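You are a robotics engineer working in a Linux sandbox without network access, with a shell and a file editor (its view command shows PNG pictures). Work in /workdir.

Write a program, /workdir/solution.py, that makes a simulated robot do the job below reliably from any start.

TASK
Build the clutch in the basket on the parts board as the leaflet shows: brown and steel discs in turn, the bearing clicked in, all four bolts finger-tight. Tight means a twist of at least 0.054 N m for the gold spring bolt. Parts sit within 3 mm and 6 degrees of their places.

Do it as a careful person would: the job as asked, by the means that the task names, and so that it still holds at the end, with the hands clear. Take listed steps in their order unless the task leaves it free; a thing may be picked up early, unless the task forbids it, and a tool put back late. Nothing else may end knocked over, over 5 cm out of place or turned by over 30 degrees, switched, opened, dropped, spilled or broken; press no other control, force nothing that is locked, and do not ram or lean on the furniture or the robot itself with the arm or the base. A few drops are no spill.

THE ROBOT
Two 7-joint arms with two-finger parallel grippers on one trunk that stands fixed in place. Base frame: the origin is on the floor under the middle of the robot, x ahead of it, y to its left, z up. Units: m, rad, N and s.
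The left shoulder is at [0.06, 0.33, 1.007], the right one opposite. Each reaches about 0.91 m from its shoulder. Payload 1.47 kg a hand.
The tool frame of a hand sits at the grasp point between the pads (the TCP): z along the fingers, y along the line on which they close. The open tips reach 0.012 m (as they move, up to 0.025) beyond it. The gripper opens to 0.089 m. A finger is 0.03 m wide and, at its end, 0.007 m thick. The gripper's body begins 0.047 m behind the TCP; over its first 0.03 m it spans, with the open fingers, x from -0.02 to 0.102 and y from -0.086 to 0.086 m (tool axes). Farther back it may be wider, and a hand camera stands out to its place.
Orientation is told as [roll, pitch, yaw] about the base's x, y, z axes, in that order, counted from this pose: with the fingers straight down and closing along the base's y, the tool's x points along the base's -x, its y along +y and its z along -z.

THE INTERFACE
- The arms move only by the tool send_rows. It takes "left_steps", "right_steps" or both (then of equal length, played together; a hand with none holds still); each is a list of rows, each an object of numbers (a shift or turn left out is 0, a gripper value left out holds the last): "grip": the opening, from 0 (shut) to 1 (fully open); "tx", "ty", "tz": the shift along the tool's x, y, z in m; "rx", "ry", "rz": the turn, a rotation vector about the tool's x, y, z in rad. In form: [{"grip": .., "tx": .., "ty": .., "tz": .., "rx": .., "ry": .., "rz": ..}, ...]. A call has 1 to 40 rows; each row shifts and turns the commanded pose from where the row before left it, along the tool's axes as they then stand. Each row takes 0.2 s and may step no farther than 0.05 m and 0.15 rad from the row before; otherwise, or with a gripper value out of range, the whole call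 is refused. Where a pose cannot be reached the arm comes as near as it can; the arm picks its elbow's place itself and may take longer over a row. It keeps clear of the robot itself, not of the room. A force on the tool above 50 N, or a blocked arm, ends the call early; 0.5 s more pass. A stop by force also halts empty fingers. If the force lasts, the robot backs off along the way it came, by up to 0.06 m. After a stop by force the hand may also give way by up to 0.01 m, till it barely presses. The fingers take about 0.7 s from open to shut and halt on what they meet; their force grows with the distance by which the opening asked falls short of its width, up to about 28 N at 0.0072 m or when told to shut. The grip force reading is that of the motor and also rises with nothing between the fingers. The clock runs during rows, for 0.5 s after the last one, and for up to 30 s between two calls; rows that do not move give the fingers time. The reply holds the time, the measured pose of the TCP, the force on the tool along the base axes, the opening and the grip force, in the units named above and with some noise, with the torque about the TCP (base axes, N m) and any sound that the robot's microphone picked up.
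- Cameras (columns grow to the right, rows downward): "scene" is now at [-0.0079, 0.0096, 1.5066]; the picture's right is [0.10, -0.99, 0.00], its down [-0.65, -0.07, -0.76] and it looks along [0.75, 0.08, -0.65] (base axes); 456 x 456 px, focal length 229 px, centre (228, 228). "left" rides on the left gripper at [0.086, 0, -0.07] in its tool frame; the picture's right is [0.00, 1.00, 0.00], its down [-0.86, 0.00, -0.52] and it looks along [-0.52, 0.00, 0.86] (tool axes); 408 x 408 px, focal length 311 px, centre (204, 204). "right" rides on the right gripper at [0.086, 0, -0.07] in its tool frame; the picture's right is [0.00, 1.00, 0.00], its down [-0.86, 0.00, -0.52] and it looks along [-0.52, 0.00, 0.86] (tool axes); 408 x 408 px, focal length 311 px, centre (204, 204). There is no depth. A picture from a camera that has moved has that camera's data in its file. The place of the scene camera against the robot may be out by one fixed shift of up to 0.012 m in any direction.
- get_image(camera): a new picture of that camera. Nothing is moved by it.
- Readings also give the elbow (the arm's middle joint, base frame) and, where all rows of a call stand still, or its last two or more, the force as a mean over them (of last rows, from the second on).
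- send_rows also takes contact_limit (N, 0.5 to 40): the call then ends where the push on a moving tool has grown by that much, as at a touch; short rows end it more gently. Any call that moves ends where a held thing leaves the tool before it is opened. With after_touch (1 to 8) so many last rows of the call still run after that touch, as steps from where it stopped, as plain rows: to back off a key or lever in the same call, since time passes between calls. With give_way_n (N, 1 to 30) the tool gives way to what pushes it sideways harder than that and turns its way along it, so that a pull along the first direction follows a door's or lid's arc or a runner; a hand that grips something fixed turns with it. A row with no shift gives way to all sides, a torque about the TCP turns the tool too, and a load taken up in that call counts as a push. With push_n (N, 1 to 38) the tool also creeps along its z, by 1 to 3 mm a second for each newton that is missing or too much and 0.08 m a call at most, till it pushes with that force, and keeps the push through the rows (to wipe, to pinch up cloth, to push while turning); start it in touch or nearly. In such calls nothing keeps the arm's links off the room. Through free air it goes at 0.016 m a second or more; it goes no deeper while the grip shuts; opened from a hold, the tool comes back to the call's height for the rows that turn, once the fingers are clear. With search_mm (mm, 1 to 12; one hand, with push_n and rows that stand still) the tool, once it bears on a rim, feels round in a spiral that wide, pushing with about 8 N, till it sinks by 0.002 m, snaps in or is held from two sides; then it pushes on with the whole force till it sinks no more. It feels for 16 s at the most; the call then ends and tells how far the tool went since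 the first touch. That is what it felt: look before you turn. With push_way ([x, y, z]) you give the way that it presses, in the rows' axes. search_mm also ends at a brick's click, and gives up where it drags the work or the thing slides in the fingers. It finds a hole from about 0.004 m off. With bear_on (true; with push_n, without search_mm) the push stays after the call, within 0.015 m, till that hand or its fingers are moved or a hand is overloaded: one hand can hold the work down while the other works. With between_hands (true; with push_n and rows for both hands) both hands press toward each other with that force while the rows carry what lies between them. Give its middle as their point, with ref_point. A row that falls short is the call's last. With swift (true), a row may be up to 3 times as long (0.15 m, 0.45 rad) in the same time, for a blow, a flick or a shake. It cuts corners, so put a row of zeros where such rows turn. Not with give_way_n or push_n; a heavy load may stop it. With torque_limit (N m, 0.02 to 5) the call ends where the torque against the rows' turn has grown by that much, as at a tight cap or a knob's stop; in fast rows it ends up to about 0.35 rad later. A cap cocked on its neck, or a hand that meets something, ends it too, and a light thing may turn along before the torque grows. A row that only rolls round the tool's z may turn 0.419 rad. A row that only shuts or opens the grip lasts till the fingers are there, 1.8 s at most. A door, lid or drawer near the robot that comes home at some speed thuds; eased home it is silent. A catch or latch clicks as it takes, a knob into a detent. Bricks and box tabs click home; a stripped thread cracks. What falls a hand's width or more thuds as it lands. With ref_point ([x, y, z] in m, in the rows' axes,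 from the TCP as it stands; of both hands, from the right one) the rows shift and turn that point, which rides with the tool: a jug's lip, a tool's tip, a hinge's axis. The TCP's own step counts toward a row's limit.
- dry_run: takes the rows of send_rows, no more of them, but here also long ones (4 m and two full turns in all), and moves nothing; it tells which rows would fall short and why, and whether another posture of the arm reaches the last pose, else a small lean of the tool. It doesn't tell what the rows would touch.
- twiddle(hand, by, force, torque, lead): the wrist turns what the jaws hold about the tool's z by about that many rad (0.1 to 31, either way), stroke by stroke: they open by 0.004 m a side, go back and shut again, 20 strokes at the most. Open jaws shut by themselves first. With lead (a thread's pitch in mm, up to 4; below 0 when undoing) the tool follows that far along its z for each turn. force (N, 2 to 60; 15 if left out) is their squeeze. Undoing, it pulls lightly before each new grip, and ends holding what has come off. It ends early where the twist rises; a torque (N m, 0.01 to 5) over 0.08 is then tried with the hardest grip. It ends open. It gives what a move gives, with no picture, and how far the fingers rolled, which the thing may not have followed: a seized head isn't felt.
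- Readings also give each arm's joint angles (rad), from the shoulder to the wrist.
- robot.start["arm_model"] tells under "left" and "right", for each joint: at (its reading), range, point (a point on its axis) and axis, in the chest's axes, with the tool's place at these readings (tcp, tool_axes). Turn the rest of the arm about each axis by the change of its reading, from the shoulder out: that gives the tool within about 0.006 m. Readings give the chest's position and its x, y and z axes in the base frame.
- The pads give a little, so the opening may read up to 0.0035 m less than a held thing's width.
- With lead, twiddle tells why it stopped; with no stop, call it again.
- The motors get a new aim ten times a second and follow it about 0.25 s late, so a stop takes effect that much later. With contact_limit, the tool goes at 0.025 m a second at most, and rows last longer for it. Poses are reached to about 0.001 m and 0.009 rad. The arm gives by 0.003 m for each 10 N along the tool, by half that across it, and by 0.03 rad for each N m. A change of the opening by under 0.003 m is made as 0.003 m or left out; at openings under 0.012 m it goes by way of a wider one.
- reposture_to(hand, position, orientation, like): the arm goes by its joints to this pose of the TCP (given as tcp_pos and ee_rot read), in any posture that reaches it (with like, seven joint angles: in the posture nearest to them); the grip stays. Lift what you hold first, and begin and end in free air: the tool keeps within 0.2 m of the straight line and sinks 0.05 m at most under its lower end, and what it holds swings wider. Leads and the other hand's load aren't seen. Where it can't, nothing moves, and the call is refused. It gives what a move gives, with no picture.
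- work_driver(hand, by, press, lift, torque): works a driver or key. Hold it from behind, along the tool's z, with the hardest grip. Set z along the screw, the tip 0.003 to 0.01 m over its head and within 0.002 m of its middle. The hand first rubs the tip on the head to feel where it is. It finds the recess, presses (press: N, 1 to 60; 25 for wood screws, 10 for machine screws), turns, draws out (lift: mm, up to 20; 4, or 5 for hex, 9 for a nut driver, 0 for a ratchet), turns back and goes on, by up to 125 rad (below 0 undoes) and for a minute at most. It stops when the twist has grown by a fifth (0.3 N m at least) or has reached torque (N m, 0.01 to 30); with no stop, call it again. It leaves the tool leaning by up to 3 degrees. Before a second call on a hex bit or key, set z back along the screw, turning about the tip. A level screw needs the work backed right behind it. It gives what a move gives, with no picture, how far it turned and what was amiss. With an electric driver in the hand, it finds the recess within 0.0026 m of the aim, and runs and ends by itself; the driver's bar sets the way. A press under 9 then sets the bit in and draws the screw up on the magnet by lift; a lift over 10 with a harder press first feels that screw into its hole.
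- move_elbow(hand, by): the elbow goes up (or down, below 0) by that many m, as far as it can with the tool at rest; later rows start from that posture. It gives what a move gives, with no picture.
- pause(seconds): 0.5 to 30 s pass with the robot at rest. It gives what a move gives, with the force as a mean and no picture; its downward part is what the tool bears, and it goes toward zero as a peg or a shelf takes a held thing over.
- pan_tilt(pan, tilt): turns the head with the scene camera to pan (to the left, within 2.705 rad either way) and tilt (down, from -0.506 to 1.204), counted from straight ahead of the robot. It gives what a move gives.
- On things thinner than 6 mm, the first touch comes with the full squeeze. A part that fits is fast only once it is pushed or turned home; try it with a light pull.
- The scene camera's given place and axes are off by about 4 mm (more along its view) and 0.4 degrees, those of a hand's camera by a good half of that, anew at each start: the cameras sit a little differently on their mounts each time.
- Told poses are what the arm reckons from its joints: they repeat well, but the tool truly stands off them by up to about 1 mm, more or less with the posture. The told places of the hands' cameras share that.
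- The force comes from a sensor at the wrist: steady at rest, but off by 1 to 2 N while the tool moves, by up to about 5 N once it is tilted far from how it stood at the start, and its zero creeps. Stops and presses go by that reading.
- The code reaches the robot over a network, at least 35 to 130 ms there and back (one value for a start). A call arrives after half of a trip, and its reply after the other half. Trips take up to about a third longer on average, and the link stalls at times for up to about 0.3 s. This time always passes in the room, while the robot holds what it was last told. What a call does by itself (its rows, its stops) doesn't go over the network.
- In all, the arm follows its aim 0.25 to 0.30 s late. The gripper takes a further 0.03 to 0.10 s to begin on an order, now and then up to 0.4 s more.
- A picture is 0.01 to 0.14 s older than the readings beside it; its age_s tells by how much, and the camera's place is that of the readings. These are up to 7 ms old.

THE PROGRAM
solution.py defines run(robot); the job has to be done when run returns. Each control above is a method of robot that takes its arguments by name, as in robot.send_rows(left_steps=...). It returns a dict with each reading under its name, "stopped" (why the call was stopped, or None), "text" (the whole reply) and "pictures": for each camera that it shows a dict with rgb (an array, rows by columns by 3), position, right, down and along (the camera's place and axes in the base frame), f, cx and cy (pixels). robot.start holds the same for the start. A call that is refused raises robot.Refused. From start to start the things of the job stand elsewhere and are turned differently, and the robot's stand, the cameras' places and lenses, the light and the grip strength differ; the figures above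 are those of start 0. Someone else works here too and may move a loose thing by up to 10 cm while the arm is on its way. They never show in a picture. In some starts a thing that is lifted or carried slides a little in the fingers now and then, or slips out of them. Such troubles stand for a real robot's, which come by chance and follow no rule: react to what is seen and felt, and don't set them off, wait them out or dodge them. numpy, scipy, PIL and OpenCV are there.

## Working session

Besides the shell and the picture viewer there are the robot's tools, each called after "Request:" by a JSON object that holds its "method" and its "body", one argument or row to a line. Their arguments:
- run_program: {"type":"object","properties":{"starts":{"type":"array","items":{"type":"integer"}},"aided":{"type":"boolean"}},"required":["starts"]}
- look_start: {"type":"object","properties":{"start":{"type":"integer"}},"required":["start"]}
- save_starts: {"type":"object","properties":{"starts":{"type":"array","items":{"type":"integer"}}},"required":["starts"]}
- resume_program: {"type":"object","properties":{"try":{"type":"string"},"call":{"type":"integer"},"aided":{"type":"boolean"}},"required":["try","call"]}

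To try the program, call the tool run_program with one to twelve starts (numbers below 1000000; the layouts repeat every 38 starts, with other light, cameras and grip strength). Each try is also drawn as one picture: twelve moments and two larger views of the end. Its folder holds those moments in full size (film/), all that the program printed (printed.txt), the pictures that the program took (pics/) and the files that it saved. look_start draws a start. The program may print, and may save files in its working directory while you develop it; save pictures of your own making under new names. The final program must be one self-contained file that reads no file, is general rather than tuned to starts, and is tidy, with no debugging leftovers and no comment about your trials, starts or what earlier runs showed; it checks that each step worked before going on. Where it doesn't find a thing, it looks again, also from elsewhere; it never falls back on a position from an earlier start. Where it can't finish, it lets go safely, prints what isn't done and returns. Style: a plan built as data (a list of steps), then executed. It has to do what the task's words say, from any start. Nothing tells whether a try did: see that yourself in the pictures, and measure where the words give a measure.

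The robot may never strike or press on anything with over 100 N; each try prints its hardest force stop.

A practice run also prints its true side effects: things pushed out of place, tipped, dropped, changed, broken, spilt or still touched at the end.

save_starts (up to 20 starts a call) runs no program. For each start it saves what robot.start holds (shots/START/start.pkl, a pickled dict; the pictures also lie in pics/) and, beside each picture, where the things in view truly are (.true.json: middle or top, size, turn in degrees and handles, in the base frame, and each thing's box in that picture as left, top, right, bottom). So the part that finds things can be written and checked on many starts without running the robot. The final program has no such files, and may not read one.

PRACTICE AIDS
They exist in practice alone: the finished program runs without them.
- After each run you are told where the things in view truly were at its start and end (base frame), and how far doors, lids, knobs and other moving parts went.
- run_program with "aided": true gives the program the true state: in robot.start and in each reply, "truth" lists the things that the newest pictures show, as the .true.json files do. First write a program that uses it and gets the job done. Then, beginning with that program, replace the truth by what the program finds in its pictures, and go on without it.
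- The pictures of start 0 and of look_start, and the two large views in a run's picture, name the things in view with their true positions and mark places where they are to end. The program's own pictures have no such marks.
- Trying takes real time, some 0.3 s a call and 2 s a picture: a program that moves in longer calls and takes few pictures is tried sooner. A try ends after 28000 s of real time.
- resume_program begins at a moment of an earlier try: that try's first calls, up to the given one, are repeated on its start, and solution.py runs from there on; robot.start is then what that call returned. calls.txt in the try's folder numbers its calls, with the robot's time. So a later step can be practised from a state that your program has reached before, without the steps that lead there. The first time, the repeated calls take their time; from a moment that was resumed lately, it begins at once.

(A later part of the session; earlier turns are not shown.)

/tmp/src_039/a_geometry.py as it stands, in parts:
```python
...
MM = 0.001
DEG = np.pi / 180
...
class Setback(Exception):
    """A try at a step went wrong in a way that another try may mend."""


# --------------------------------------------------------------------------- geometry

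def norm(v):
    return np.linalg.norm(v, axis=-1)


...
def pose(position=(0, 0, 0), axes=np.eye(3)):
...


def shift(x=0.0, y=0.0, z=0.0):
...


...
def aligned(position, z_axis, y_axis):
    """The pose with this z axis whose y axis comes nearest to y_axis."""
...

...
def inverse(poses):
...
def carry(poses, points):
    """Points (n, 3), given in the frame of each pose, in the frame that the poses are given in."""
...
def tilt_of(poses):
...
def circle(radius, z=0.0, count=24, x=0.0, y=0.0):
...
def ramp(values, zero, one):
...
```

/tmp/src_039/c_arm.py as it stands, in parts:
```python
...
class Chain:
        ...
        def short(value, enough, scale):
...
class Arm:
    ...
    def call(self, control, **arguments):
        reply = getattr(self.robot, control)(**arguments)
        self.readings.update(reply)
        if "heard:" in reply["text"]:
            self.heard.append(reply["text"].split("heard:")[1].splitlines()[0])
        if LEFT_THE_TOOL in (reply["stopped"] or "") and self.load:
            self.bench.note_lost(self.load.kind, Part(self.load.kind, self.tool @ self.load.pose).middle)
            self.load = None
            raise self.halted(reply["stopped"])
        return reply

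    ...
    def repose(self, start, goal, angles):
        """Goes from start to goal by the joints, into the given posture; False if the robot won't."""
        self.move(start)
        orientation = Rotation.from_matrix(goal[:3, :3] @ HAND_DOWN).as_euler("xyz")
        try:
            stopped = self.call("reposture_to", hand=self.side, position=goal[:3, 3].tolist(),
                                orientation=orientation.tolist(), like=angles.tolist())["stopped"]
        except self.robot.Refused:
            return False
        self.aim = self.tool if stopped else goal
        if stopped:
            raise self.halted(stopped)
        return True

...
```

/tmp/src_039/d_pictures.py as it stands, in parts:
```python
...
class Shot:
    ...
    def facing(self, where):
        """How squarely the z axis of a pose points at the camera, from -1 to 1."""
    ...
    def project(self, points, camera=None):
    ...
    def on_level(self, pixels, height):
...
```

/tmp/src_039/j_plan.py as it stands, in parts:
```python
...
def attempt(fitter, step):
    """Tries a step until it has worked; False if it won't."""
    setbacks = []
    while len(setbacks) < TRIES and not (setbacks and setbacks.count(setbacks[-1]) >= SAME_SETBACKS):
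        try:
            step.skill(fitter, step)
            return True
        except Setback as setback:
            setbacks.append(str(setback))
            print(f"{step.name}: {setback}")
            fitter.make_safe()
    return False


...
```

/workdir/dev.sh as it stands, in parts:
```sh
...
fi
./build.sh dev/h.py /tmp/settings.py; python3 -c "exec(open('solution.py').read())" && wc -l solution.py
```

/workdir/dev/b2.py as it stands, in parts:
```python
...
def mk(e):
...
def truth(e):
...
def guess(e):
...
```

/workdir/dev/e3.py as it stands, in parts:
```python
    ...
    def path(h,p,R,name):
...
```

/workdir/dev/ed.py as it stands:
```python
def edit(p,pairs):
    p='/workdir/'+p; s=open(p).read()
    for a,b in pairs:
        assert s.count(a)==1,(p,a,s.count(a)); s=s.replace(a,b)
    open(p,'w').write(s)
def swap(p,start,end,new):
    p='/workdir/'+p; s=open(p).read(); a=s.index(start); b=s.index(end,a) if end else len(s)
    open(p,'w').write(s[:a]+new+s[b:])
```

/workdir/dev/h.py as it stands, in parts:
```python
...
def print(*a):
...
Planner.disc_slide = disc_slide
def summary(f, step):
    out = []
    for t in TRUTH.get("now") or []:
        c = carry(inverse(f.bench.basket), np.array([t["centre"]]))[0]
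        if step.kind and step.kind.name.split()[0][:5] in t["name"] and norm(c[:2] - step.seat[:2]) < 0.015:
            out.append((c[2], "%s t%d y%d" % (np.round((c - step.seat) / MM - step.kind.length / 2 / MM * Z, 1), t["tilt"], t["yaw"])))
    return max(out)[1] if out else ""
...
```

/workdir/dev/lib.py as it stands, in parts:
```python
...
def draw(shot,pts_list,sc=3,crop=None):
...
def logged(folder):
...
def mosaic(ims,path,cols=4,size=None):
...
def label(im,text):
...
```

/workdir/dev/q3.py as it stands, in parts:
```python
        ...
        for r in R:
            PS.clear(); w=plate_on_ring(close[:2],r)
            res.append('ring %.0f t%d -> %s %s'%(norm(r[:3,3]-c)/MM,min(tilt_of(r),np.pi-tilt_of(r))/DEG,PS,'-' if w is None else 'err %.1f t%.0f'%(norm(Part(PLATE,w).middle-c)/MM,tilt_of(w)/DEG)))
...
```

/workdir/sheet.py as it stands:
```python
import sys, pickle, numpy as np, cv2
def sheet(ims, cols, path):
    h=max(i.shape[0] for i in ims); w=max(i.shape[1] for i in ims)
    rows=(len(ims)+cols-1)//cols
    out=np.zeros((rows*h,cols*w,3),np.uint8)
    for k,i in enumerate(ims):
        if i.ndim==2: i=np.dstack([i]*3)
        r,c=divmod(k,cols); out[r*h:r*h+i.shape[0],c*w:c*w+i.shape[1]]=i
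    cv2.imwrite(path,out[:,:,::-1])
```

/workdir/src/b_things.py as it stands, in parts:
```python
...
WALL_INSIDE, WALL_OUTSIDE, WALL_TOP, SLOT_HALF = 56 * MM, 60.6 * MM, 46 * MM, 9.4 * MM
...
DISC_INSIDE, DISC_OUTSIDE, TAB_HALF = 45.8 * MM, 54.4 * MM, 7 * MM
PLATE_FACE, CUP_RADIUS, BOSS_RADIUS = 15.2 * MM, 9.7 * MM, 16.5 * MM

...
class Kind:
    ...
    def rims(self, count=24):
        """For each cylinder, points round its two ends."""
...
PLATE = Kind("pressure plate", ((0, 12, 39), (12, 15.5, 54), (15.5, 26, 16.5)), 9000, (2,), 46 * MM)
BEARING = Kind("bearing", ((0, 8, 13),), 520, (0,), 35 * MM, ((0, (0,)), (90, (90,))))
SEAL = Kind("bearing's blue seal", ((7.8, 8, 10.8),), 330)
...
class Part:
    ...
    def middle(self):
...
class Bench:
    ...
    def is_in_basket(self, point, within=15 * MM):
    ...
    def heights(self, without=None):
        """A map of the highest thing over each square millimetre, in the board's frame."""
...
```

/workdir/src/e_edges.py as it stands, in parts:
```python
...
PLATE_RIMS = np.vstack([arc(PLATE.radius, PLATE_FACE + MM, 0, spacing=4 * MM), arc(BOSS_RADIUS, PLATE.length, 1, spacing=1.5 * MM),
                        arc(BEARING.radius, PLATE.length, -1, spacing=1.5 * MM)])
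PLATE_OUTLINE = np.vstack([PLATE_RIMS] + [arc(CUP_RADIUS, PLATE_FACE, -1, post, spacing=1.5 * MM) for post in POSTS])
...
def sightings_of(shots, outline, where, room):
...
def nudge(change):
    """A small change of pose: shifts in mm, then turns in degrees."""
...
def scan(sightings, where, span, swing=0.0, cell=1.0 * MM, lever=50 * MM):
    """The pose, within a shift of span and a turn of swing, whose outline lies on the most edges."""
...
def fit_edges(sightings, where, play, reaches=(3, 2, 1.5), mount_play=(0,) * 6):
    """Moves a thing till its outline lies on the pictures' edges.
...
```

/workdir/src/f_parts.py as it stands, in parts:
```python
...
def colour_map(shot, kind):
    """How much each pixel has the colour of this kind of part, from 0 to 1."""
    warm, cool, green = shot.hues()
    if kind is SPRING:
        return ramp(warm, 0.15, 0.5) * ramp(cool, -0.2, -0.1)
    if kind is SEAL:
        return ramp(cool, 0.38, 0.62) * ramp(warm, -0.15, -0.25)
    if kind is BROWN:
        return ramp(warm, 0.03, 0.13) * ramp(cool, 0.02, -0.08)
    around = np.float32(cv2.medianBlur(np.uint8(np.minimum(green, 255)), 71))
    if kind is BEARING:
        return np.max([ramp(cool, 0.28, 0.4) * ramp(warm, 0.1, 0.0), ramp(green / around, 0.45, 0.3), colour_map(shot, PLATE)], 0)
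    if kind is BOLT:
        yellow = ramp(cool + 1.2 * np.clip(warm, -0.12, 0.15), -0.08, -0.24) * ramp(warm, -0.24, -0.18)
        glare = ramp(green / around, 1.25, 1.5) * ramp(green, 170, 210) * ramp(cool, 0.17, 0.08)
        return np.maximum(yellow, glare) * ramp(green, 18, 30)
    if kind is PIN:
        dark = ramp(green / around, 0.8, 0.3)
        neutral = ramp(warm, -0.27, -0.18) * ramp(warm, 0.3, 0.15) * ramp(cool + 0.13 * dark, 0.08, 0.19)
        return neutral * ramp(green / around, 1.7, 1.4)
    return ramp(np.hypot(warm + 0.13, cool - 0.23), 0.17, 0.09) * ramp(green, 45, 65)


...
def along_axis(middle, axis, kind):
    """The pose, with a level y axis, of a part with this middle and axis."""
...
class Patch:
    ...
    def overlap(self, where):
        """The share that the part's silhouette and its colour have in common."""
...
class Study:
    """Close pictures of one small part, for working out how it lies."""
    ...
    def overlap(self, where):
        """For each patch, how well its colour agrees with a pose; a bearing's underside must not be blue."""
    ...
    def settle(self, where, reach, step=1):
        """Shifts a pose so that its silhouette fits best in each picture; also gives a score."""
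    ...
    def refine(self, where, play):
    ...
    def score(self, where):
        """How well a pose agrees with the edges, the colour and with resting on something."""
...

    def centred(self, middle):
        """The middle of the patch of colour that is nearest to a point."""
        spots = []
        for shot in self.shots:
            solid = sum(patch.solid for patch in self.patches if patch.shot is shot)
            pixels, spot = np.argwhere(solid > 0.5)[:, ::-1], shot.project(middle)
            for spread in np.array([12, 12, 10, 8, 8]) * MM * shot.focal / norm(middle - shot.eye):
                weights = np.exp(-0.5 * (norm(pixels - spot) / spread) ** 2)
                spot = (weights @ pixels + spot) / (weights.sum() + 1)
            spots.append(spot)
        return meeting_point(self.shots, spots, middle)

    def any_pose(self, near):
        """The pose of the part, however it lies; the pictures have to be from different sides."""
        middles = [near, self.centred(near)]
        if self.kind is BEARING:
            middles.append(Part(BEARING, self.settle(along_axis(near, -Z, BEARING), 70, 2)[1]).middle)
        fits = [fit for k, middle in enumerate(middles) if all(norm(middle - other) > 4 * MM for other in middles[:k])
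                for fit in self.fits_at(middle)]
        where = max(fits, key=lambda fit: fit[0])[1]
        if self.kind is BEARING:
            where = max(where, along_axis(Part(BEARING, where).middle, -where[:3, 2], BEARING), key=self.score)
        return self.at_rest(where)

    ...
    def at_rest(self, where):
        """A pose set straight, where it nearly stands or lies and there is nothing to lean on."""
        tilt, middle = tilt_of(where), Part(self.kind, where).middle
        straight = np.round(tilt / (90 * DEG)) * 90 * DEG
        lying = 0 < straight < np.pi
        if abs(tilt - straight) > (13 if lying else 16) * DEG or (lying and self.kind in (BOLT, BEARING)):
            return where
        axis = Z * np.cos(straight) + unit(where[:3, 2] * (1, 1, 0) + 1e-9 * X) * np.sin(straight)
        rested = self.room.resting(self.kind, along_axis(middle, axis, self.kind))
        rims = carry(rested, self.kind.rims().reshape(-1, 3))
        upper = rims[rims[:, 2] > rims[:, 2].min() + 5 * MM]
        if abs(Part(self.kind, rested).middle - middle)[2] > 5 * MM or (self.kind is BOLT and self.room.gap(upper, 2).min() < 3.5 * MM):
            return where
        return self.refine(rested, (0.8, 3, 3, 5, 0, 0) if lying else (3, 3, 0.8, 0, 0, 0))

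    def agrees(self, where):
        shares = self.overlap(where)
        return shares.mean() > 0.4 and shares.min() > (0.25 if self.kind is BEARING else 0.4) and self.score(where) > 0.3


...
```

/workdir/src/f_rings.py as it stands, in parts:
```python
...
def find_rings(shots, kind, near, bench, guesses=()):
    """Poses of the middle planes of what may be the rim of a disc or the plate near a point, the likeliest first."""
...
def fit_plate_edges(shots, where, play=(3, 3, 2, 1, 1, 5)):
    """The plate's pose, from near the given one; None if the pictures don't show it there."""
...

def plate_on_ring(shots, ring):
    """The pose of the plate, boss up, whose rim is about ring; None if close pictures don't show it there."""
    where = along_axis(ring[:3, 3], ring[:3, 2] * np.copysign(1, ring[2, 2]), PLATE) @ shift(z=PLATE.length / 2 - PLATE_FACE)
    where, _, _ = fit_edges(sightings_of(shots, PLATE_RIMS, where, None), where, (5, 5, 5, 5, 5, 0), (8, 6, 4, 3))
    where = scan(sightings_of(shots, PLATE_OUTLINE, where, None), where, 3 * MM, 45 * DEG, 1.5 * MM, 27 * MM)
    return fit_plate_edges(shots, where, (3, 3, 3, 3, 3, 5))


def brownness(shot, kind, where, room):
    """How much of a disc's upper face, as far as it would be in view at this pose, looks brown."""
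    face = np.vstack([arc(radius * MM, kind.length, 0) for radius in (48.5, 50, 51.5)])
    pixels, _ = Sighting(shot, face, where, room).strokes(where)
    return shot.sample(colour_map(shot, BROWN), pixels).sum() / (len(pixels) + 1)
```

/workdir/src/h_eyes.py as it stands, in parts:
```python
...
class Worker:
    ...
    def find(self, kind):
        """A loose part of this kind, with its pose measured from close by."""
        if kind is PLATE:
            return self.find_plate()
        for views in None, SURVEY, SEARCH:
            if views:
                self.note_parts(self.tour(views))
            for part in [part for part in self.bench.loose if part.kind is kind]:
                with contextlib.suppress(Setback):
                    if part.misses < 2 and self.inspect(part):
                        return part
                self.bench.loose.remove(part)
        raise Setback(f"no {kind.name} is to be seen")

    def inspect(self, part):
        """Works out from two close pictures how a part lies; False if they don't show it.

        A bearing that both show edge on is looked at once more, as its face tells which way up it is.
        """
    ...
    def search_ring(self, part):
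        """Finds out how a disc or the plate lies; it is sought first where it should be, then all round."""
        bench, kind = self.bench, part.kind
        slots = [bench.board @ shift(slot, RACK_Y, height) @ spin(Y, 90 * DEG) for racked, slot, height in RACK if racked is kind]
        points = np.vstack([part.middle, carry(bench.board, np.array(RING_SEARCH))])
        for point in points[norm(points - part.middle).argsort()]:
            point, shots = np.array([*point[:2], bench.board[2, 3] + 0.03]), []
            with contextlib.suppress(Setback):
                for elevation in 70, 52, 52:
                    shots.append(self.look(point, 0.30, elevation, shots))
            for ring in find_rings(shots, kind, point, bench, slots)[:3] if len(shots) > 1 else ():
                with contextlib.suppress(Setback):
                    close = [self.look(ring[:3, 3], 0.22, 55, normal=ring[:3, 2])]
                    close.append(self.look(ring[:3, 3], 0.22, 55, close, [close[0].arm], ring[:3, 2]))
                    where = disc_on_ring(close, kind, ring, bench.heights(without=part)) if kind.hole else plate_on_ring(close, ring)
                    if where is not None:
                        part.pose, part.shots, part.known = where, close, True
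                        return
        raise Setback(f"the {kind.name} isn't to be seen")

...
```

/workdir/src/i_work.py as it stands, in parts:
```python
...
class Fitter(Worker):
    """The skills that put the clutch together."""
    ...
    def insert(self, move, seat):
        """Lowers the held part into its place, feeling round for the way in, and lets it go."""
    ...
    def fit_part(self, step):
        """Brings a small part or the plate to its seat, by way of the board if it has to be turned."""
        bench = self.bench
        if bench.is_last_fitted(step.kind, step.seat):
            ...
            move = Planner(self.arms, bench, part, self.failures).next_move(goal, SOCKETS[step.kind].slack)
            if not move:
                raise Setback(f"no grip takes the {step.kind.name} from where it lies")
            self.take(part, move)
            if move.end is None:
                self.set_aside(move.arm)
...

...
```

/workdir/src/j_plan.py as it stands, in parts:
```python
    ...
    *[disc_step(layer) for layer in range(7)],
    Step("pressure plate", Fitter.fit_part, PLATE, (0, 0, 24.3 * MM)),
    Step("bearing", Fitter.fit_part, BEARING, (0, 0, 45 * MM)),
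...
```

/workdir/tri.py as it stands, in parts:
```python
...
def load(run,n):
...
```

```bash
cd /workdir; cat > dev/short.sh <<'E'
#!/bin/bash
# short.sh RUN : the logs of a run without the routine lines
for f in /workdir/runs/$1_*; do echo "== ${f##*start}"; grep -v "^   !.*\(thud\|snap\|click\|twist at the wrist\)" $f/log.txt | grep -v "^0 find\|^10 click.*t0" | grep -v "found .* after 2 #\|found pressure plate .* t0 after 5 shots (from #1[0-9]) err [01]\.. true t0" | cut -c1-${2:-110} | sed 's/pressure plate/plate/g; s/the held thing left the tool/SLIP/; s/   move //; s/ tools / /' ; done
E
chmod +x dev/short.sh; dev/short.sh 040 | grep -v "^bearing tilt" | cut -c1-100
```

```text
== 1903
plate: forced drop at [23, -26, 124] t0
   found plate [41, -49, 27] t41 after 5 shots (from #22) err 1.5 true t41
plate tilt 41: right lean -15 w33 26/15 -> seat
8 plate  c164 t272  -17.6 g32.6 -34.6 g32.9 -37.1 g0.0 T49.3 | [ 0.7  0.1 -0.4] t0 y-89
  flipped
9 bearing  c396 t696  --1.3 g25.5 T11.4 -6.4 g25.9 T11.5 T-3.6 g25.9 T6.9 T-1.3 g25.2 T12.9 -5.7 g25
== 1904
plate: forced drop at [0, 0, 135] t0
plate: the plate isn't to be seen
   found plate [0, 0, 25] t0 after 5 shots (from #77) err 1.0 true t0
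8 plate  c381 t833  -17.9 g33.1 | [-0.   0.4  0.1] t0 y90
  flip failed matmul: Input operand 0 does not have enough dimensions (has 0, gufunc core with signa
9 bearing  c457 t948  T-13.4 g26.0 T-1.4 T-1.5 g25.6 -46.4 g0.0 T53.4 | [1.  0.5 0.6] t0 y39
== 1908
   found plate [-28, -196, -1] t1 after 7 shots (from #16) err 0.9 true t0
plate: forced drop at [9, -39, 122] t0
   found plate [16, -93, 14] t28 after 5 shots (from #24) err 0.6 true t29
plate tilt 28: right lean 0 w33 28/0 -> seat
8 plate  c170 t285  -18.5 g33.3 -27.7 g32.8 -36.9 g0.0 T49.8 | [ 0.   0.6 -0.4] t0 y0
  flipped
   found bearing [-131, -21, 12] t88 after 3 #47 err 0.4 tilt 91/90
bearing: the bearing is no longer where it was
   found bearing [-135, -14, 12] t86 after 3 #51 err 0.9 tilt 93/90
9 bearing  c413 t731  T-13.4 g25.5 T11.5 -7.3 g25.2 T11.8 T-3.1 g26.0 T6.7 T0.9 g25.5 T13.8 T4.4 g25
== 1909
   found plate [61, -179, -2] t0 after 27 shots (from #16) err 1.4 true t0
8 plate  c220 t377  -18.3 g33.2 -36.2 g0.0 T48.8 | [ 0.7 -0.1 -0.9] t0 y-90
  flip failed the left arm fell short of its goal
9 bearing  c303 t529  T-2.6 g25.2 -45.1 g0.0 T52.4 | [ 0.1 -0.2 -0.4] t0 y71
== 1914
plate: the plate is no longer where it was
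   found plate [33, -166, -2] t0 after 5 shots (from #22) err 0.7 true t0
plate: forced drop at [8, -18, 147] t0
   found plate [14, -37, 45] t2 after 5 shots (from #28) err 0.8 true t2
8 plate  c202 t368  -18.1 g32.5 -64.9 g33.2 -36.7 g0.0 T48.9 | [ 1.2 -0.7  0.1] t0 y-90
bearing: forced drop at [4, -41, 108] t0
   found bearing [6, -41, 53] t58 after 3 #40 err 8.0 tilt 122/22
   ! 301 send_rows stopped in row 37 (left hand): SLIP; 
bearing: the left arm was stopped: SLIP
9 bearing  c443 t815  T-1.4 g25.7 -43.6 g25.7 T12.9 T-10.4 g26.0 T1.3 g26.0 T12.7 -6.8 g25.2 T11.8 T
== 1918
plate: forced drop at [46, -81, 112] t7
   found plate [46, -106, 6] t14 after 5 shots (from #22) err 0.9 true t14
plate tilt 14: left lean 0 w33 14/0 -> seat
8 plate  c166 t314  -20.1 g33.1 -24.6 g32.9 T37.7 g0.0 T50.1 | [-0.2  0.3 -0.4] t0 y-89
  flipped
bearing: the bearing is no longer where it was
   found bearing [60, -94, 7] t0 after 5 #47 err 1.4 tilt 180/180
bearing: the right arm finds no free way
9 bearing  c494 t968  T-10.5 g25.2 T14.7 -6.5 g25.9 T11.1 T-3.8 g25.9 T7.2 -1.1 g25.9 T7.5 --1.3 g25
== 1921
plate: forced drop at [9, -16, 126] t0
   found plate [19, -50, 42] t62 after 5 shots (from #22) err 1.3 true t63
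plate tilt 62: right lean 15 w33 47/15 -> seat
8 plate  c166 t283  -17.3 g33.1 -35.1 g32.9 -37.9 g0.0 T49.3 | [ 1.9  0.9 -0.3] t0 y90
bearing: forced drop at [8, -15, 111] t0
bearing: no grip takes the bearing from where it lies
bearing: the bearing is no longer where it was
bearing: no grip takes the bearing from where it lies
   found bearing [3, -2, 48] t54 after 3 #40 err 92.4 tilt 126/0
bearing: no grip takes the bearing from where it lies
bearing: no grip takes the bearing from where it lies
  GAVE UP bearing
9 bearing  c254 t467  T-2.1 g26.0 | 
clicking the bearing in: the bearing didn't click
clicking the bearing in: the bearing didn't click
clicking the bearing in: the bearing didn't click
clicking the bearing in: the bearing didn't click
  GAVE UP clicking the bearing in
10 clicking the bearing in  c316 t563  g0.0 -49.8 g0.0 -49.5 g0.0 T49.6 g0.0 -49.6 | 
== 1922
plate: forced drop at [8, -28, 124] t0
   found plate [25, -94, 13] t27 after 5 shots (from #22) err 1.0 true t27
plate tilt 27: right lean 0 w33 27/0 -> seat
8 plate  c170 t291  -18.5 g33.2 -26.9 g32.4 -37.0 g0.0 T49.3 | [ 0.2  0.2 -0.9] t0 y1
  flipped
9 bearing  c430 t771  T-2.6 g26.0 T11.1 -1.7 g25.6 T6.1 T1.0 g26.0 T4.9 T-2.0 g25.2 T11.7 -3.0 g25.2
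== 1923
plate: forced drop at [9, -14, 147] t1
   found plate [33, -42, 38] t53 after 5 shots (from #22) err 1.8 true t53
plate tilt 53: right lean -15 w33 38/15 -> seat
   ! 145 send_rows stopped in row 1 (right hand): SLIP; 
plate: the right arm was stopped: SLIP
   found plate [51, -69, 16] t30 after 5 shots (from #28) err 1.1 true t31
plate tilt 30: right lean 0 w33 30/0 -> seat
8 plate  c202 t356  -17.6 g33.2 -41.1 g33.2 -29.6 g33.2 T38.7 g0.0 T51.3 | [-0.5 -0.8  0.5] t0 y90
bearing: forced drop at [-1, 0, 114] t0
   found bearing [-1, 0, 50] t0 after 3 #39 err 4.1 tilt 0/0
bearing: the bearing is no longer where it was
   found bearing [0, 0, 50] t0 after 3 #44 err 4.1 tilt 0/0
bearing: the bearing is no longer where it was
bearing: the fingers missed the bearing
bearing: the fingers missed the bearing
   found bearing [142, -237, 0] t87 after 9 #54 err 278.7 tilt 86/0
bearing: the fingers missed the bearing
   found bearing [137, -233, 4] t85 after 3 #64 err 276.6 tilt 84/0
bearing: the fingers missed the bearing
  GAVE UP bearing
9 bearing  c423 t768  T-0.6 g26.0 --2.9 g17.2 -1.5 g18.0 T-5.2 g17.2 T0.7 g17.2 | [-0.5 -0.8  0.8] t
== 1925
plate: forced drop at [24, -35, 121] t1
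   found plate [42, -75, 17] t31 after 5 shots (from #22) err 1.4 true t31
plate tilt 31: right lean 0 w33 31/0 -> seat
8 plate  c167 t290  -18.1 g33.2 -28.9 g32.4 -37.4 g0.0 T49.5 | [-0.2  1.1 -0.8] t0 y180
bearing: forced drop at [-5, -5, 84] t0
9 bearing  c205 t354  T-14.1 g25.9 | [-0.4  0.3 -0.5] t0 y-179
== 1926
plate: forced drop at [36, -77, 106] t0
   found plate [39, -97, 15] t30 after 5 shots (from #22) err 1.1 true t30
plate tilt 30: right lean 0 w33 29/0 -> seat
plate: the plate doesn't go in
   found plate [61, -179, -2] t0 after 5 shots (from #29) err 0.5 true t0
8 plate  c291 t454  -18.2 g32.4 -28.6 g32.9 T55.9 T56.0 T56.0 T56.0 T56.0 T55.8 T55.8 T56.1 T56.0 T5
   ! 316 send_rows stopped in row 10 (right hand): SLIP 
bearing: the right arm was stopped: SLIP
9 bearing  c451 t719  T-1.5 g25.7 T1.8 g25.9 T12.9 -6.7 g25.7 T12.3 T-2.8 g25.9 T-0.6 T-0.9 g25.9 T4
== 1929
plate: forced drop at [-1, 0, 133] t0
   found plate [14, -57, 32] t49 after 5 shots (from #22) err 0.3 true t49
plate tilt 49: right lean -15 w33 34/15 -> seat
plate: the plate doesn't go in
   found plate [72, -181, -2] t0 after 5 shots (from #30) err 0.3 true t0
8 plate  c313 t523  -18.2 g33.1 -42.7 g33.1 T57.3 T57.1 T57.3 T57.2 T57.3 T57.3 T57.3 T57.1 T57.3 T5
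  flipped
9 bearing  c496 t859  T-12.3 g25.2 T12.6 T-3.0 g25.2 T8.5 T-0.5 g25.2 T11.5 T-3.3 g25.2 T-0.4 T-2.2 
```

```bash
cd /workdir && rm -f /tmp/bear.pkl && cat > dev/b6.py <<'E'
# all inspect groups for the bearing in run 040: estimate against truth
__name__='x'
exec(open('/workdir/dev/b2.py').read())
part=int(sys.argv[1]); ims=[]; k=0
G=[[]]
for f,i,e in C:
    if f[:3]<'040' or e['tag']!='look<inspect' or not guess(e): G.append([]); continue
    if G[-1] and (G[-1][-1][0]!=f or len(G[-1])==3 or (len(G[-1])==1 and norm(guess(G[-1][0][2]).middle-guess(e).middle)>1e-4)): G.append([])
    G[-1].append((f,i,e))
G=[g for g in G if len(g)>1]
for g in G[part::2]:
    f,i,e=g[0]; S=[mk(x[2]) for x in g[:2]]; b=S[0].bench; p=next(p for p in b.loose if p.kind is BEARING); T=truth(e) or truth(g[1][2])
    inb=b.is_in_basket(p.middle,0.06); far=T is None or norm(p.middle-T['centre'])>0.04
    if not(inb or far or len(sys.argv)>2): continue
    st=Study(BEARING,S,b.heights(without=p)); w=st.any_pose(p.middle); err=norm(Part(BEARING,w).middle-T['centre'])/MM if T else 999
    ok=err<2.5 and abs(tilt_of(w)/DEG-T['tilt'])<9
    print(f[9:],i,'B' if inb else '-','guess %.0f err %.1f tilt %d/%d'%(norm(p.middle-T['centre'])/MM if T else 999,err,tilt_of(w)/DEG+.5,T['tilt'] if T else -1),'score %.2f'%st.score(w),st.overlap(w).round(2),np.round([s.facing(w) for s in S],2),'' if ok else 'WRONG','' if st.agrees(w) else 'REJECT',flush=True)
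    if not ok:
        for s in S:
            im=draw(s,[(carry(w,BEARING.rims().reshape(-1,3)),(0,255,0))],2); u,v=(s.project(Part(BEARING,w).middle)*2).astype(int).clip(130,686)
            ims.append(label(im[v-130:v+130,u-130:u+130],f'{f[9:]} #{i}'))
pickle.dump(ims,open(f'/tmp/ims{part}.pkl','wb'))
E
python3 -c "
__name__='x'
exec(open('/workdir/dev/b2.py').read()); print(len(C))"
cat > dev/two.sh <<'E'
#!/bin/bash
# two.sh script [args]: runs both halves, prints the lines, joins the pictures
cd /workdir; s=$1; shift; rm -f /tmp/ims?.pkl
python3 $s 0 "$@" > /tmp/b0.txt & python3 $s 1 "$@" > /tmp/b1.txt; wait; sort /tmp/b0.txt /tmp/b1.txt
python3 -c "
exec(open('/workdir/dev/lib.py').read())
ims=[i for f in sorted(glob.glob('/tmp/ims?.pkl')) for i in pickle.load(open(f,'rb'))]
if ims: mosaic(ims[:30],'/workdir/v/two.png',6)"
E
chmod +x dev/two.sh; dev/two.sh dev/b6.py
```

```text
613
1914 40 B guess 15 err 9.9 tilt 149/22 score 0.32 [ 0.59  0.57 -0.04] [-0.43 -0.19] WRONG REJECT
1914 44 - guess 46 err 1.0 tilt 180/180 score 0.58 [0.84 0.88 0.8  0.8 ] [-0.93 -0.72]  
1918 47 - guess 96 err 112.3 tilt 180/180 score 0.12 [0.   0.02 0.8  0.8 ] [-0.65 -0.35] WRONG REJECT
1921 33 B guess 76 err 91.7 tilt 119/0 score 0.36 [0.59 0.51 0.8  0.8 ] [-0.74 -0.91] WRONG 
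1921 38 B guess 91 err 89.9 tilt 116/0 score 0.38 [0.47 0.57 0.8 ] [-0.11 -0.81] WRONG 
1921 43 B guess 92 err 92.2 tilt 69/0 score 0.41 [0.55 0.45 0.8 ] [ 0.25 -0.5 ] WRONG 
1923 39 B guess 5 err 4.3 tilt 0/0 score 0.30 [0.64 0.63 0.7  0.52] [0.83 0.64] WRONG REJECT
1923 44 B guess 4 err 4.7 tilt 0/0 score 0.28 [0.63 0.58 0.69 0.49] [0.83 0.62] WRONG REJECT
1923 48 - guess 288 err 281.1 tilt 147/0 score 0.39 [0.3  0.73 0.8  0.8 ] [-0.55 -0.88] WRONG 
1923 51 - guess 281 err 278.9 tilt 180/0 score 0.39 [0.29 0.48 0.8  0.8 ] [-0.82 -0.62] WRONG 
1923 60 - guess 285 err 277.6 tilt 92/0 score 0.41 [0.1  0.55] [-0.14 -0.21] WRONG REJECT
1923 64 - guess 279 err 275.6 tilt 89/0 score 0.43 [0.61 0.27] [0.17 0.34] WRONG 
1925 34 B guess 6 err 0.7 tilt 0/0 score 0.54 [0.64 0.64 0.94 0.94] [0.84 0.65]  
```

View /workdir/v/two.png

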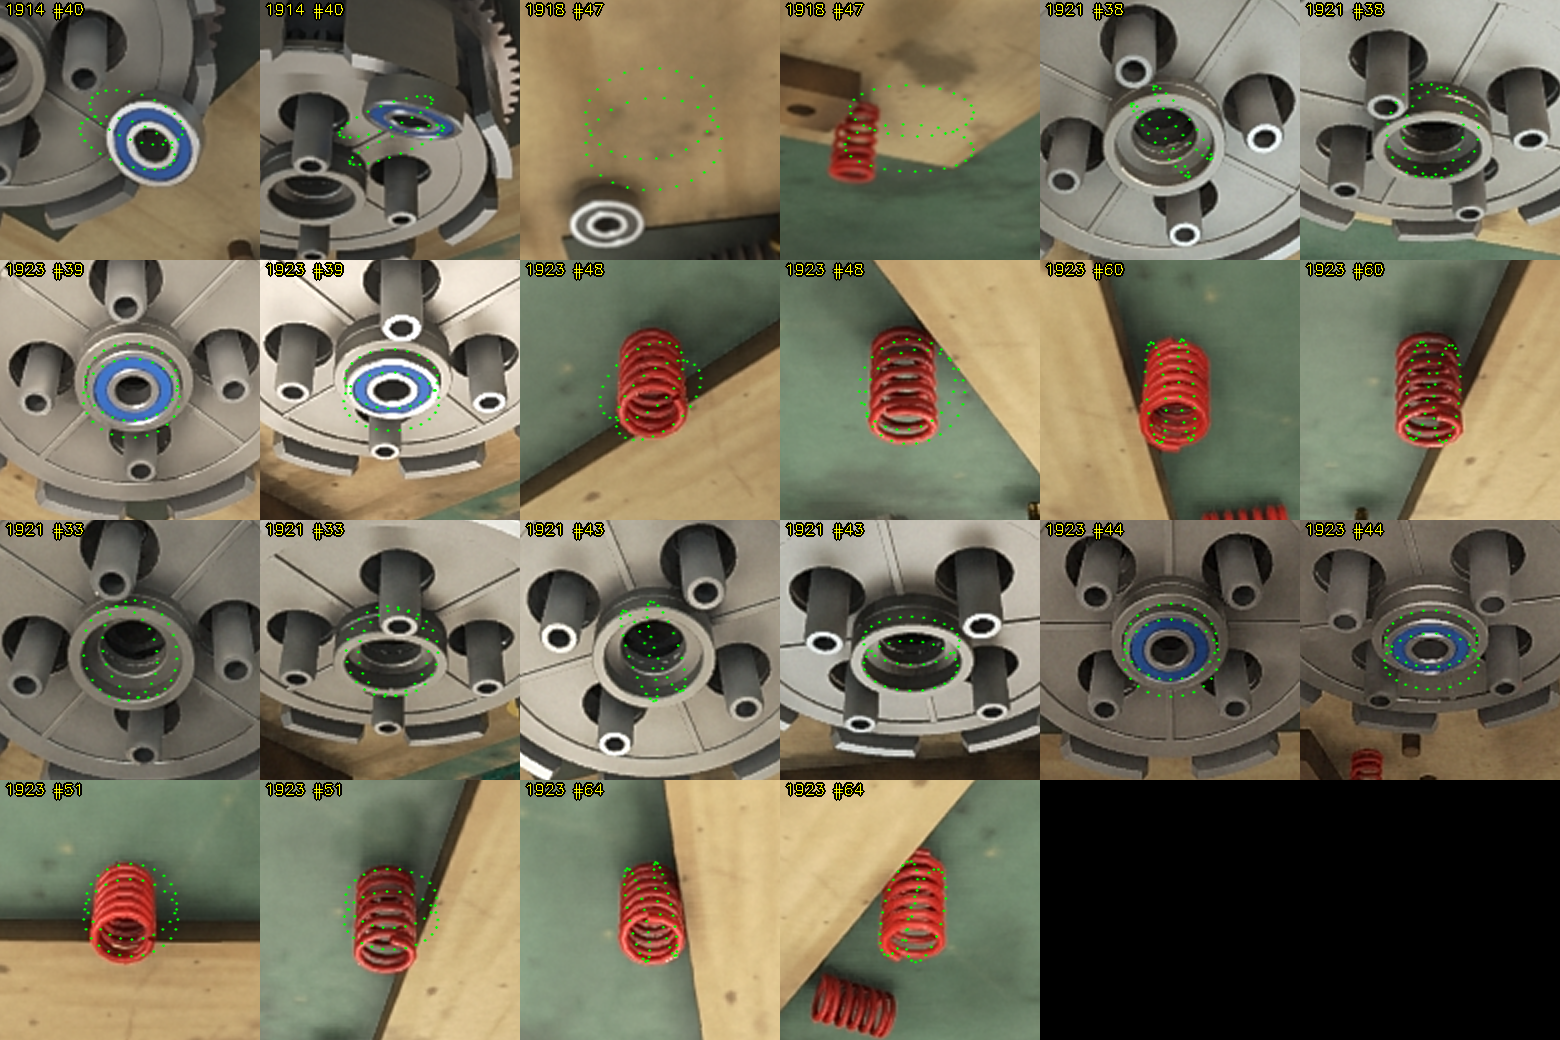

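```bash
cd /workdir && python3 - <<'E'
exec(open('/workdir/dev/ed.py').read())
edit('src/f_parts.py',[
('''        return np.max([ramp(cool, 0.28, 0.4) * ramp(warm, 0.1, 0.0), ramp(green / around, 0.45, 0.3), colour_map(shot, PLATE)], 0)
''','''        blue, black = ramp(cool, 0.28, 0.4) * ramp(warm, 0.1, 0.0), ramp(green / around, 0.45, 0.3) * ramp(warm, 0.35, 0.2)
        return np.max([blue, black, colour_map(shot, PLATE)], 0)
'''),
('''    def centred(self, middle):
        """The middle of the patch of colour that is nearest to a point."""
        spots = []
        for shot in self.shots:
            solid = sum(patch.solid for patch in self.patches if patch.shot is shot)
            pixels, spot = np.argwhere(solid > 0.5)[:, ::-1], shot.project(middle)
            for spread in np.array([12, 12, 10, 8, 8]) * MM * shot.focal / norm(middle - shot.eye):
''','''    def centred(self, middle, kind):
        """The middle of the patch of this kind's colour that is nearest to a point."""
        spots = []
        for shot, solid in [(patch.shot, patch.solid) for patch in self.patches if patch.kind is kind]:
            pixels, spot = np.argwhere(solid > 0.5)[:, ::-1], shot.project(middle)
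            for spread in np.array([12, 12, 10, 8, 8]) * MM * shot.focal / norm(middle - shot.eye):
'''),
('''        middles = [near, self.centred(near)]
        if self.kind is BEARING:
            middles.append(Part(BEARING, self.settle(along_axis(near, -Z, BEARING), 70, 2)[1]).middle)
''','''        middles = [near, self.centred(near, self.kind)]
        if self.kind is BEARING:
            middles += [self.centred(near, SEAL) - 3 * MM * Z, Part(BEARING, self.settle(along_axis(near, -Z, BEARING), 70, 2)[1]).middle]
'''),
('''        return self.refine(rested, (0.8, 3, 3, 5, 0, 0) if lying else (3, 3, 0.8, 0, 0, 0))
''','''        rested = self.refine(rested, (0.8, 3, 3, 5, 0, 0) if lying else (3, 3, 0.8, 0, 0, 0))
        return rested if self.score(rested) > self.score(where) - 0.1 else where
'''),
('''        shares = self.overlap(where)
        return shares.mean() > 0.4 and shares.min() > (0.25 if self.kind is BEARING else 0.4) and self.score(where) > 0.3
''','''        shares, score = self.overlap(where), self.score(where)
        if self.kind is BEARING:
            return shares.mean() > 0.4 and shares.min() > 0.25 and score > (0.44 if len(self.shots) > 1 else 0.35)
        return shares.min() > 0.4 and score > 0.3
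'''),
])
edit('src/h_eyes.py',[
('''                self.bench.loose.remove(part)
        raise Setback(f"no {kind.name} is to be seen")
''','''                self.bench.loose.remove(part)
        on_assembly = Part(kind, self.bench.basket @ shift(z=WALL_TOP))
        if not self.inspect(on_assembly):
            raise Setback(f"no {kind.name} is to be seen")
        self.bench.loose.insert(0, on_assembly)
        return on_assembly
'''),
('''            for ring in find_rings(shots, kind, point, bench, slots)[:3] if len(shots) > 1 else ():
''','''            rings = find_rings(shots, kind, point, bench, slots)[:3] if len(shots) > 1 else []
            if kind is PLATE and bench.is_in_basket(point, 0.05):
                rings.append(bench.basket @ shift(z=PLATE_SEAT + PLATE_FACE))
            for ring in rings:
'''),
])
edit('src/b_things.py',[("PLATE_FACE, CUP_RADIUS, BOSS_RADIUS = 15.2 * MM, 9.7 * MM, 16.5 * MM","PLATE_SEAT, PLATE_FACE, CUP_RADIUS, BOSS_RADIUS = 24.3 * MM, 15.2 * MM, 9.7 * MM, 16.5 * MM")])
edit('src/j_plan.py',[("(0, 0, 24.3 * MM)","(0, 0, PLATE_SEAT)")])
edit('src/i_work.py',[('''            if not move:
                raise Setback(f"no grip takes the {step.kind.name} from where it lies")
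            self.take''','''            if not move:
                part.misses += 1
                raise Setback(f"no grip takes the {step.kind.name} from where it lies")
            self.take''')])
E
dev/two.sh dev/b6.py all | awk '{ if ($0 ~ /WRONG|REJECT/ || $3=="B") print; else {for(i=1;i<=NF;i++) if($i=="score") s=s" "$(i+1)} } END {print s}'
cat > dev/q4.py <<'E'
exec(open('/workdir/dev/lib.py').read())
for f in '040_start1909','040_start1908':
    L=logged(f)
    for i in range(16,43 if '1909' in f else 23):
        s=L[i]; T=[t for t in s.e['truth'] if 'plate' in t['name']]; P=[p for p in s.bench.loose if p.kind is PLATE]
        loc=lambda c: np.round(carry(inverse(s.bench.board),np.array([c]))[0]/MM)
        print(f[-4:],i,s.e['side'][0],loc(s.on_level(np.array([204,204.]),0.784)),loc(T[0]['centre']) if T else None,loc(P[0].middle)) if i in(16,17,18,19,21,23) else None
E
python3 dev/q4.py
```

```text
1908 47 - guess 5 err 1.2 tilt 93/90 score 0.47 [0.83 0.73 0.16 0.88] [0.43 0.56]  REJECT
1908 51 - guess 0 err 2.6 tilt 88/90 score 0.43 [0.75 0.79 0.8 ] [-0.42  0.35] WRONG REJECT
1914 40 B guess 15 err 0.9 tilt 24/22 score 0.58 [0.7  0.59 0.95] [0.84 0.34]  
1918 47 - guess 96 err 114.1 tilt 154/180 score 0.13 [0.  0.  0.8] [-0.93  0.07] WRONG REJECT
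1921 33 B guess 76 err 91.7 tilt 119/0 score 0.36 [0.59 0.51 0.8  0.8 ] [-0.74 -0.91] WRONG REJECT
1921 38 B guess 91 err 89.9 tilt 116/0 score 0.38 [0.47 0.57 0.8 ] [-0.11 -0.81] WRONG REJECT
1921 43 B guess 92 err 92.2 tilt 69/0 score 0.41 [0.55 0.45 0.8 ] [ 0.25 -0.5 ] WRONG REJECT
1923 39 B guess 5 err 1.2 tilt 0/0 score 0.54 [0.64 0.63 0.95 0.9 ] [0.84 0.65]  
1923 44 B guess 4 err 1.1 tilt 0/0 score 0.52 [0.63 0.59 0.96 0.93] [0.83 0.64]  
1923 48 - guess 288 err 284.5 tilt 99/0 score 0.27 [0.02 0.01 0.8  0.8 ] [-0.7  -0.37] WRONG REJECT
1923 51 - guess 281 err 280.6 tilt 147/0 score 0.37 [0.04 0.07 0.8  0.8 ] [-0.35 -0.39] WRONG REJECT
1923 60 - guess 285 err 278.1 tilt 147/0 score 0.37 [0.   0.06 0.8  0.8 ] [-0.62 -0.31] WRONG REJECT
1923 64 - guess 279 err 276.1 tilt 110/0 score 0.38 [0.03 0.   0.8 ] [-0.54 -0.28] WRONG REJECT
1925 34 B guess 6 err 0.7 tilt 0/0 score 0.54 [0.64 0.64 0.94 0.94] [0.84 0.65]  
1926 46 - guess 4 err 3.7 tilt 96/90 score 0.47 [0.78 0.73 0.88] [0.48 0.34] WRONG 
 0.63 0.57 0.53 0.59 0.49 0.48 0.64 0.64 0.63 0.60 0.48 0.48 0.55 0.58 0.60 0.60 0.62 0.63 0.58 0.56 0.59 0.59 0.64 0.63 0.54 0.46 0.55 0.56 0.56 0.49 0.47 0.62 0.63 0.61 0.61 0.56 0.55 0.58 0.55 0.65 0.64 0.64 0.66 0.57 0.56 0.63 0.62 0.56 0.63 0.52 0.63
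1909 16 r [  60. -188.   29.] [  61. -180.   10.] [  63. -187.   10.]
1909 17 r [  63. -185.   29.] [  61. -180.   10.] [  63. -187.   10.]
1909 18 r [  66. -187.   29.] [  61. -180.   10.] [  63. -187.   10.]
1909 19 r [  62. -164.   29.] [  61. -180.   10.] [  63. -187.   10.]
1909 21 r [  73. -187.   29.] [  61. -180.   10.] [  63. -187.   10.]
1909 23 r [  66. -222.   29.] [  61. -180.   10.] [  63. -187.   10.]
1908 16 r [ -32. -197.   30.] [ -28. -196.   11.] [ -32. -195.   15.]
1908 17 r [ -33. -193.   30.] [ -28. -196.   11.] [ -32. -195.   15.]
1908 18 r [ -31. -195.   30.] [ -28. -196.   11.] [ -32. -195.   15.]
1908 19 r [ -32. -201.   30.] [ -28. -196.   11.] [ -32. -195.   15.]
1908 21 r [ -22. -185.   30.] [ -28. -196.   11.] [ -32. -195.   15.]
```

```bash
cd /workdir && cat > dev/q5.py <<'E'
# first ring search for the plate in run 040
exec(open('/workdir/dev/lib.py').read())
part=int(sys.argv[1]); ims=[]
for f in sorted(glob.glob('/workdir/runs/040_*'))[part::2]:
    L=logged(os.path.basename(f)); i=next(k for k,s in enumerate(L) if s.e['step']=='pressure plate'); S=L[i:i+3]; b=S[0].bench
    T=[t for t in S[2].e['truth'] if 'plate' in t['name']][0]; c=np.array(T['centre'])+2*MM*Z; p=next(p for p in b.loose if p.kind is PLATE)
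    point=np.array([*p.middle[:2],b.board[2,3]+0.03])
    G=[pose(p.middle)] if len(sys.argv)>2 else []
    R=find_rings(S,PLATE,point,b,G)[:3]; res=[]
    for r in R:
        w=plate_on_ring(L[i+3:i+5],r)
        res.append('ring %.0f t%d -> %s'%(norm(r[:3,3]-c)/MM,min(tilt_of(r),np.pi-tilt_of(r))/DEG,'-' if w is None else 'err %.1f t%.0f'%(norm(Part(PLATE,w).middle-T['centre'])/MM,tilt_of(w)/DEG)))
    print(f[-4:],'guess %.0f'%(norm(p.middle-c)/MM),' | '.join(res),flush=True)
    if f[-4:] in('1909','1908'): ims+=[cv2.resize(draw(s,[(carry(r,circle(0.054,count=48)),col) for r,col in zip(R,[(0,255,0),(255,0,0),(0,0,255)])],2)[208:608,208:608],(260,260)) for s in S]
pickle.dump(ims,open(f'/tmp/ims{part}.pkl','wb'))
E
dev/two.sh dev/q5.py
```

```text
1903 guess 9 ring 1 t6 -> err 1.1 t0 | ring 15 t20 -> - | ring 18 t28 -> -
1904 guess 9 ring 1 t3 -> err 0.6 t0 | ring 10 t17 -> - | ring 12 t13 -> -
1908 guess 4 ring 12 t10 -> - | ring 7 t11 -> err 0.8 t1 | ring 44 t48 -> -
1909 guess 8 ring 6 t11 -> - | ring 36 t43 -> - | ring 59 t68 -> -
1914 guess 4 ring 2 t2 -> err 1.2 t0 | ring 9 t17 -> err 1.2 t0 | ring 27 t70 -> -
1918 guess 8 ring 2 t8 -> err 1.2 t0 | ring 7 t18 -> - | ring 14 t26 -> -
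1921 guess 9 ring 3 t0 -> err 1.1 t0 | ring 29 t49 -> - | ring 34 t65 -> -
1922 guess 3 ring 3 t1 -> err 1.1 t0 | ring 4 t39 -> - | ring 23 t51 -> -
1923 guess 9 ring 2 t0 -> err 1.2 t0 | ring 29 t46 -> - | ring 20 t52 -> -
1925 guess 4 ring 3 t1 -> err 0.9 t0 | ring 2 t10 -> err 0.9 t0 | ring 120 t85 -> -
1926 guess 8 ring 2 t6 -> err 0.5 t0 | ring 5 t10 -> err 0.5 t0 | ring 33 t50 -> -
1929 guess 6 ring 2 t2 -> err 0.8 t0 | ring 8 t9 -> err 0.7 t0 | ring 25 t69 -> -
```

View /workdir/v/two.png

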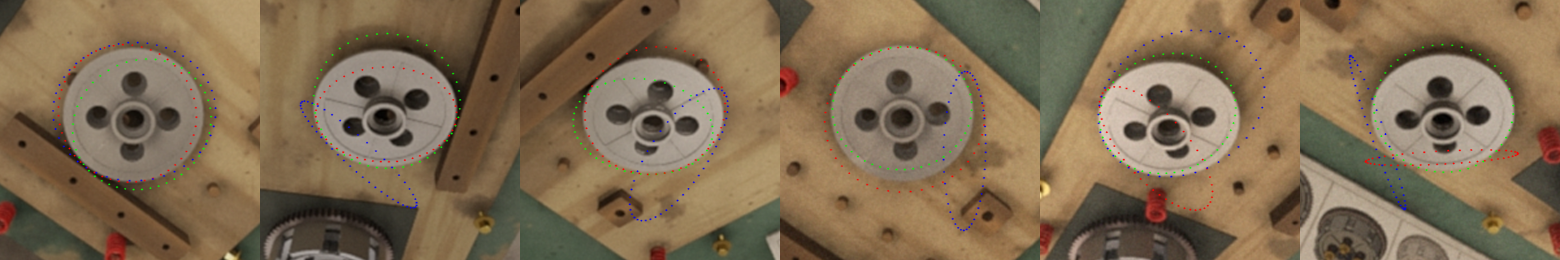

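```bash
cd /workdir && python3 - <<'E'
exec(open('/workdir/dev/ed.py').read())
swap('src/f_rings.py','def plate_on_ring(','def brownness(','''def plate_on_ring(shots, ring):
    """The pose of the plate, boss up, whose rim is about ring; None if close pictures don't show it there."""
    face, fits = aligned(ring[:3, 3], ring[:3, 2] * np.copysign(1, ring[2, 2]), ring[:3, 1]), []
    for about_x, about_y, up in itertools.product((0, -11, 11), (0, -11, 11), (0, -7, 7)):
        where = face @ nudge(np.array([0, 0, up, about_x, about_y, 0])) @ shift(z=-PLATE_FACE)
        sightings = sightings_of(shots, PLATE_RIMS, where, None)
        fits.append(fit_edges(sightings, scan(sightings, where, 12 * MM, cell=1.5 * MM), (5, 5, 5, 5, 5, 0), (6, 4, 2)))
    where = max(fits, key=lambda fit: fit[1])[0]
    where = scan(sightings_of(shots, PLATE_OUTLINE, where, None), where, 3 * MM, 45 * DEG, 1.5 * MM, 27 * MM)
    return fit_plate_edges(shots, where, (3, 3, 3, 3, 3, 5))


''')
E
time dev/two.sh dev/q5.py; sed -i 's/PS.clear(); //; s/,PS,/,"",/' dev/q3.py; dev/two.sh dev/q3.py
```

```text
1903 guess 9 ring 1 t6 -> err 1.1 t0 | ring 15 t20 -> err 1.1 t0 | ring 18 t28 -> -
1904 guess 9 ring 1 t3 -> err 0.6 t0 | ring 10 t17 -> err 0.6 t0 | ring 12 t13 -> err 0.6 t0
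1908 guess 4 ring 12 t10 -> err 0.8 t0 | ring 7 t11 -> err 0.8 t0 | ring 44 t48 -> -
1909 guess 8 ring 6 t11 -> err 1.2 t1 | ring 36 t43 -> - | ring 59 t68 -> -
1914 guess 4 ring 2 t2 -> err 1.2 t0 | ring 9 t17 -> err 1.2 t0 | ring 27 t70 -> -
1918 guess 8 ring 2 t8 -> err 1.2 t0 | ring 7 t18 -> err 1.2 t0 | ring 14 t26 -> err 1.2 t0
1921 guess 9 ring 3 t0 -> err 1.1 t0 | ring 29 t49 -> - | ring 34 t65 -> -
1922 guess 3 ring 3 t1 -> err 1.1 t0 | ring 4 t39 -> - | ring 23 t51 -> -
1923 guess 9 ring 2 t0 -> err 1.2 t0 | ring 29 t46 -> - | ring 20 t52 -> -
1925 guess 4 ring 3 t1 -> err 0.9 t0 | ring 2 t10 -> err 0.9 t0 | ring 120 t85 -> -
1926 guess 8 ring 2 t6 -> err 0.5 t0 | ring 5 t10 -> err 0.5 t0 | ring 33 t50 -> -
1929 guess 6 ring 2 t2 -> err 0.8 t0 | ring 8 t9 -> err 0.8 t0 | ring 25 t69 -> -
1902 10 2 true t0 ring 1 t8 ->  err 0.5 t0 | ring 7 t5 ->  err 0.5 t0 | ring 5 t18 ->  err 0.5 t0 12s
1903 19 3 true t28 ring 3 t25 ->  err 1.1 t28 | ring 2 t26 ->  err 1.1 t28 | ring 3 t47 ->  - 18s
1904 19 3 true t29 ring 4 t28 ->  err 0.7 t29 | ring 5 t44 ->  - | ring 61 t87 ->  - 17s
1908 42 3 true t25 ring 4 t25 ->  err 0.3 t25 | ring 6 t65 ->  - | ring 23 t73 ->  - 19s
1909 10 2 true t0 ring 5 t0 ->  err 1.4 t0 | ring 2 t7 ->  err 1.4 t0 | ring 13 t10 ->  err 1.4 t0 12s
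1909 38 3 true t180  12s
1911 10 2 true t0 ring 2 t1 ->  err 0.7 t0 | ring 4 t36 ->  - | ring 13 t53 ->  - 13s
1914 16 3 true t0 ring 3 t0 ->  err 1.1 t0 | ring 6 t7 ->  err 1.1 t0 | ring 31 t74 ->  - 17s
1918 19 3 true t2 ring 4 t2 ->  err 1.2 t2 | ring 3 t11 ->  err 1.2 t2 | ring 4 t34 ->  - 18s
1919 17 3 true t0 ring 4 t1 ->  err 1.5 t0 | ring 14 t10 ->  err 1.5 t0 | ring 7 t44 ->  - 18s
1920 10 2 true t0 ring 4 t0 ->  err 0.5 t0 | ring 5 t15 ->  err 0.5 t0 | ring 19 t51 ->  - 13s
1920 19 2 true t0 ring 3 t2 ->  err 0.4 t0 | ring 3 t7 ->  err 0.4 t0 | ring 6 t41 ->  - 13s
real	1m56.492s
user	3m44.480s
sys	0m1.736s
```

```bash
cd /workdir && python3 - <<'E'
exec(open('/workdir/dev/ed.py').read())
edit('src/a_geometry.py',[('''    """A try at a step went wrong in a way that another try may mend."""
''','''    """A try at a step went wrong in a way that another try may mend."""


class Refusal(Setback):
    """The robot would not do what it was asked."""
''')])
edit('src/c_arm.py',[('''        reply = getattr(self.robot, control)(**arguments)
''','''        try:
            reply = getattr(self.robot, control)(**arguments)
        except self.robot.Refused as refusal:
            raise Refusal(f"{control} was refused: {refusal}") from None
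'''),("        except self.robot.Refused:\n            return False","        except Refusal:\n            return False")])
edit('src/j_plan.py',[("        except Setback as setback:\n","        except (Setback, ValueError, IndexError) as setback:  # the last two come of a view or plan with nothing in it\n")])
edit('dev/h.py',[("def summary(f, step):",'''_safe = Fitter.make_safe
def make_safe(self):
    import sys
    if not isinstance(sys.exc_info()[1], (Setback, type(None))): print("   CRASH", traceback.format_exc()[-700:])
    _safe(self)
Fitter.make_safe = make_safe
def summary(f, step):''')])
E
./dev.sh "LAST=99"; cp -r src /tmp/src_041
```

```text
2510 solution.py
```

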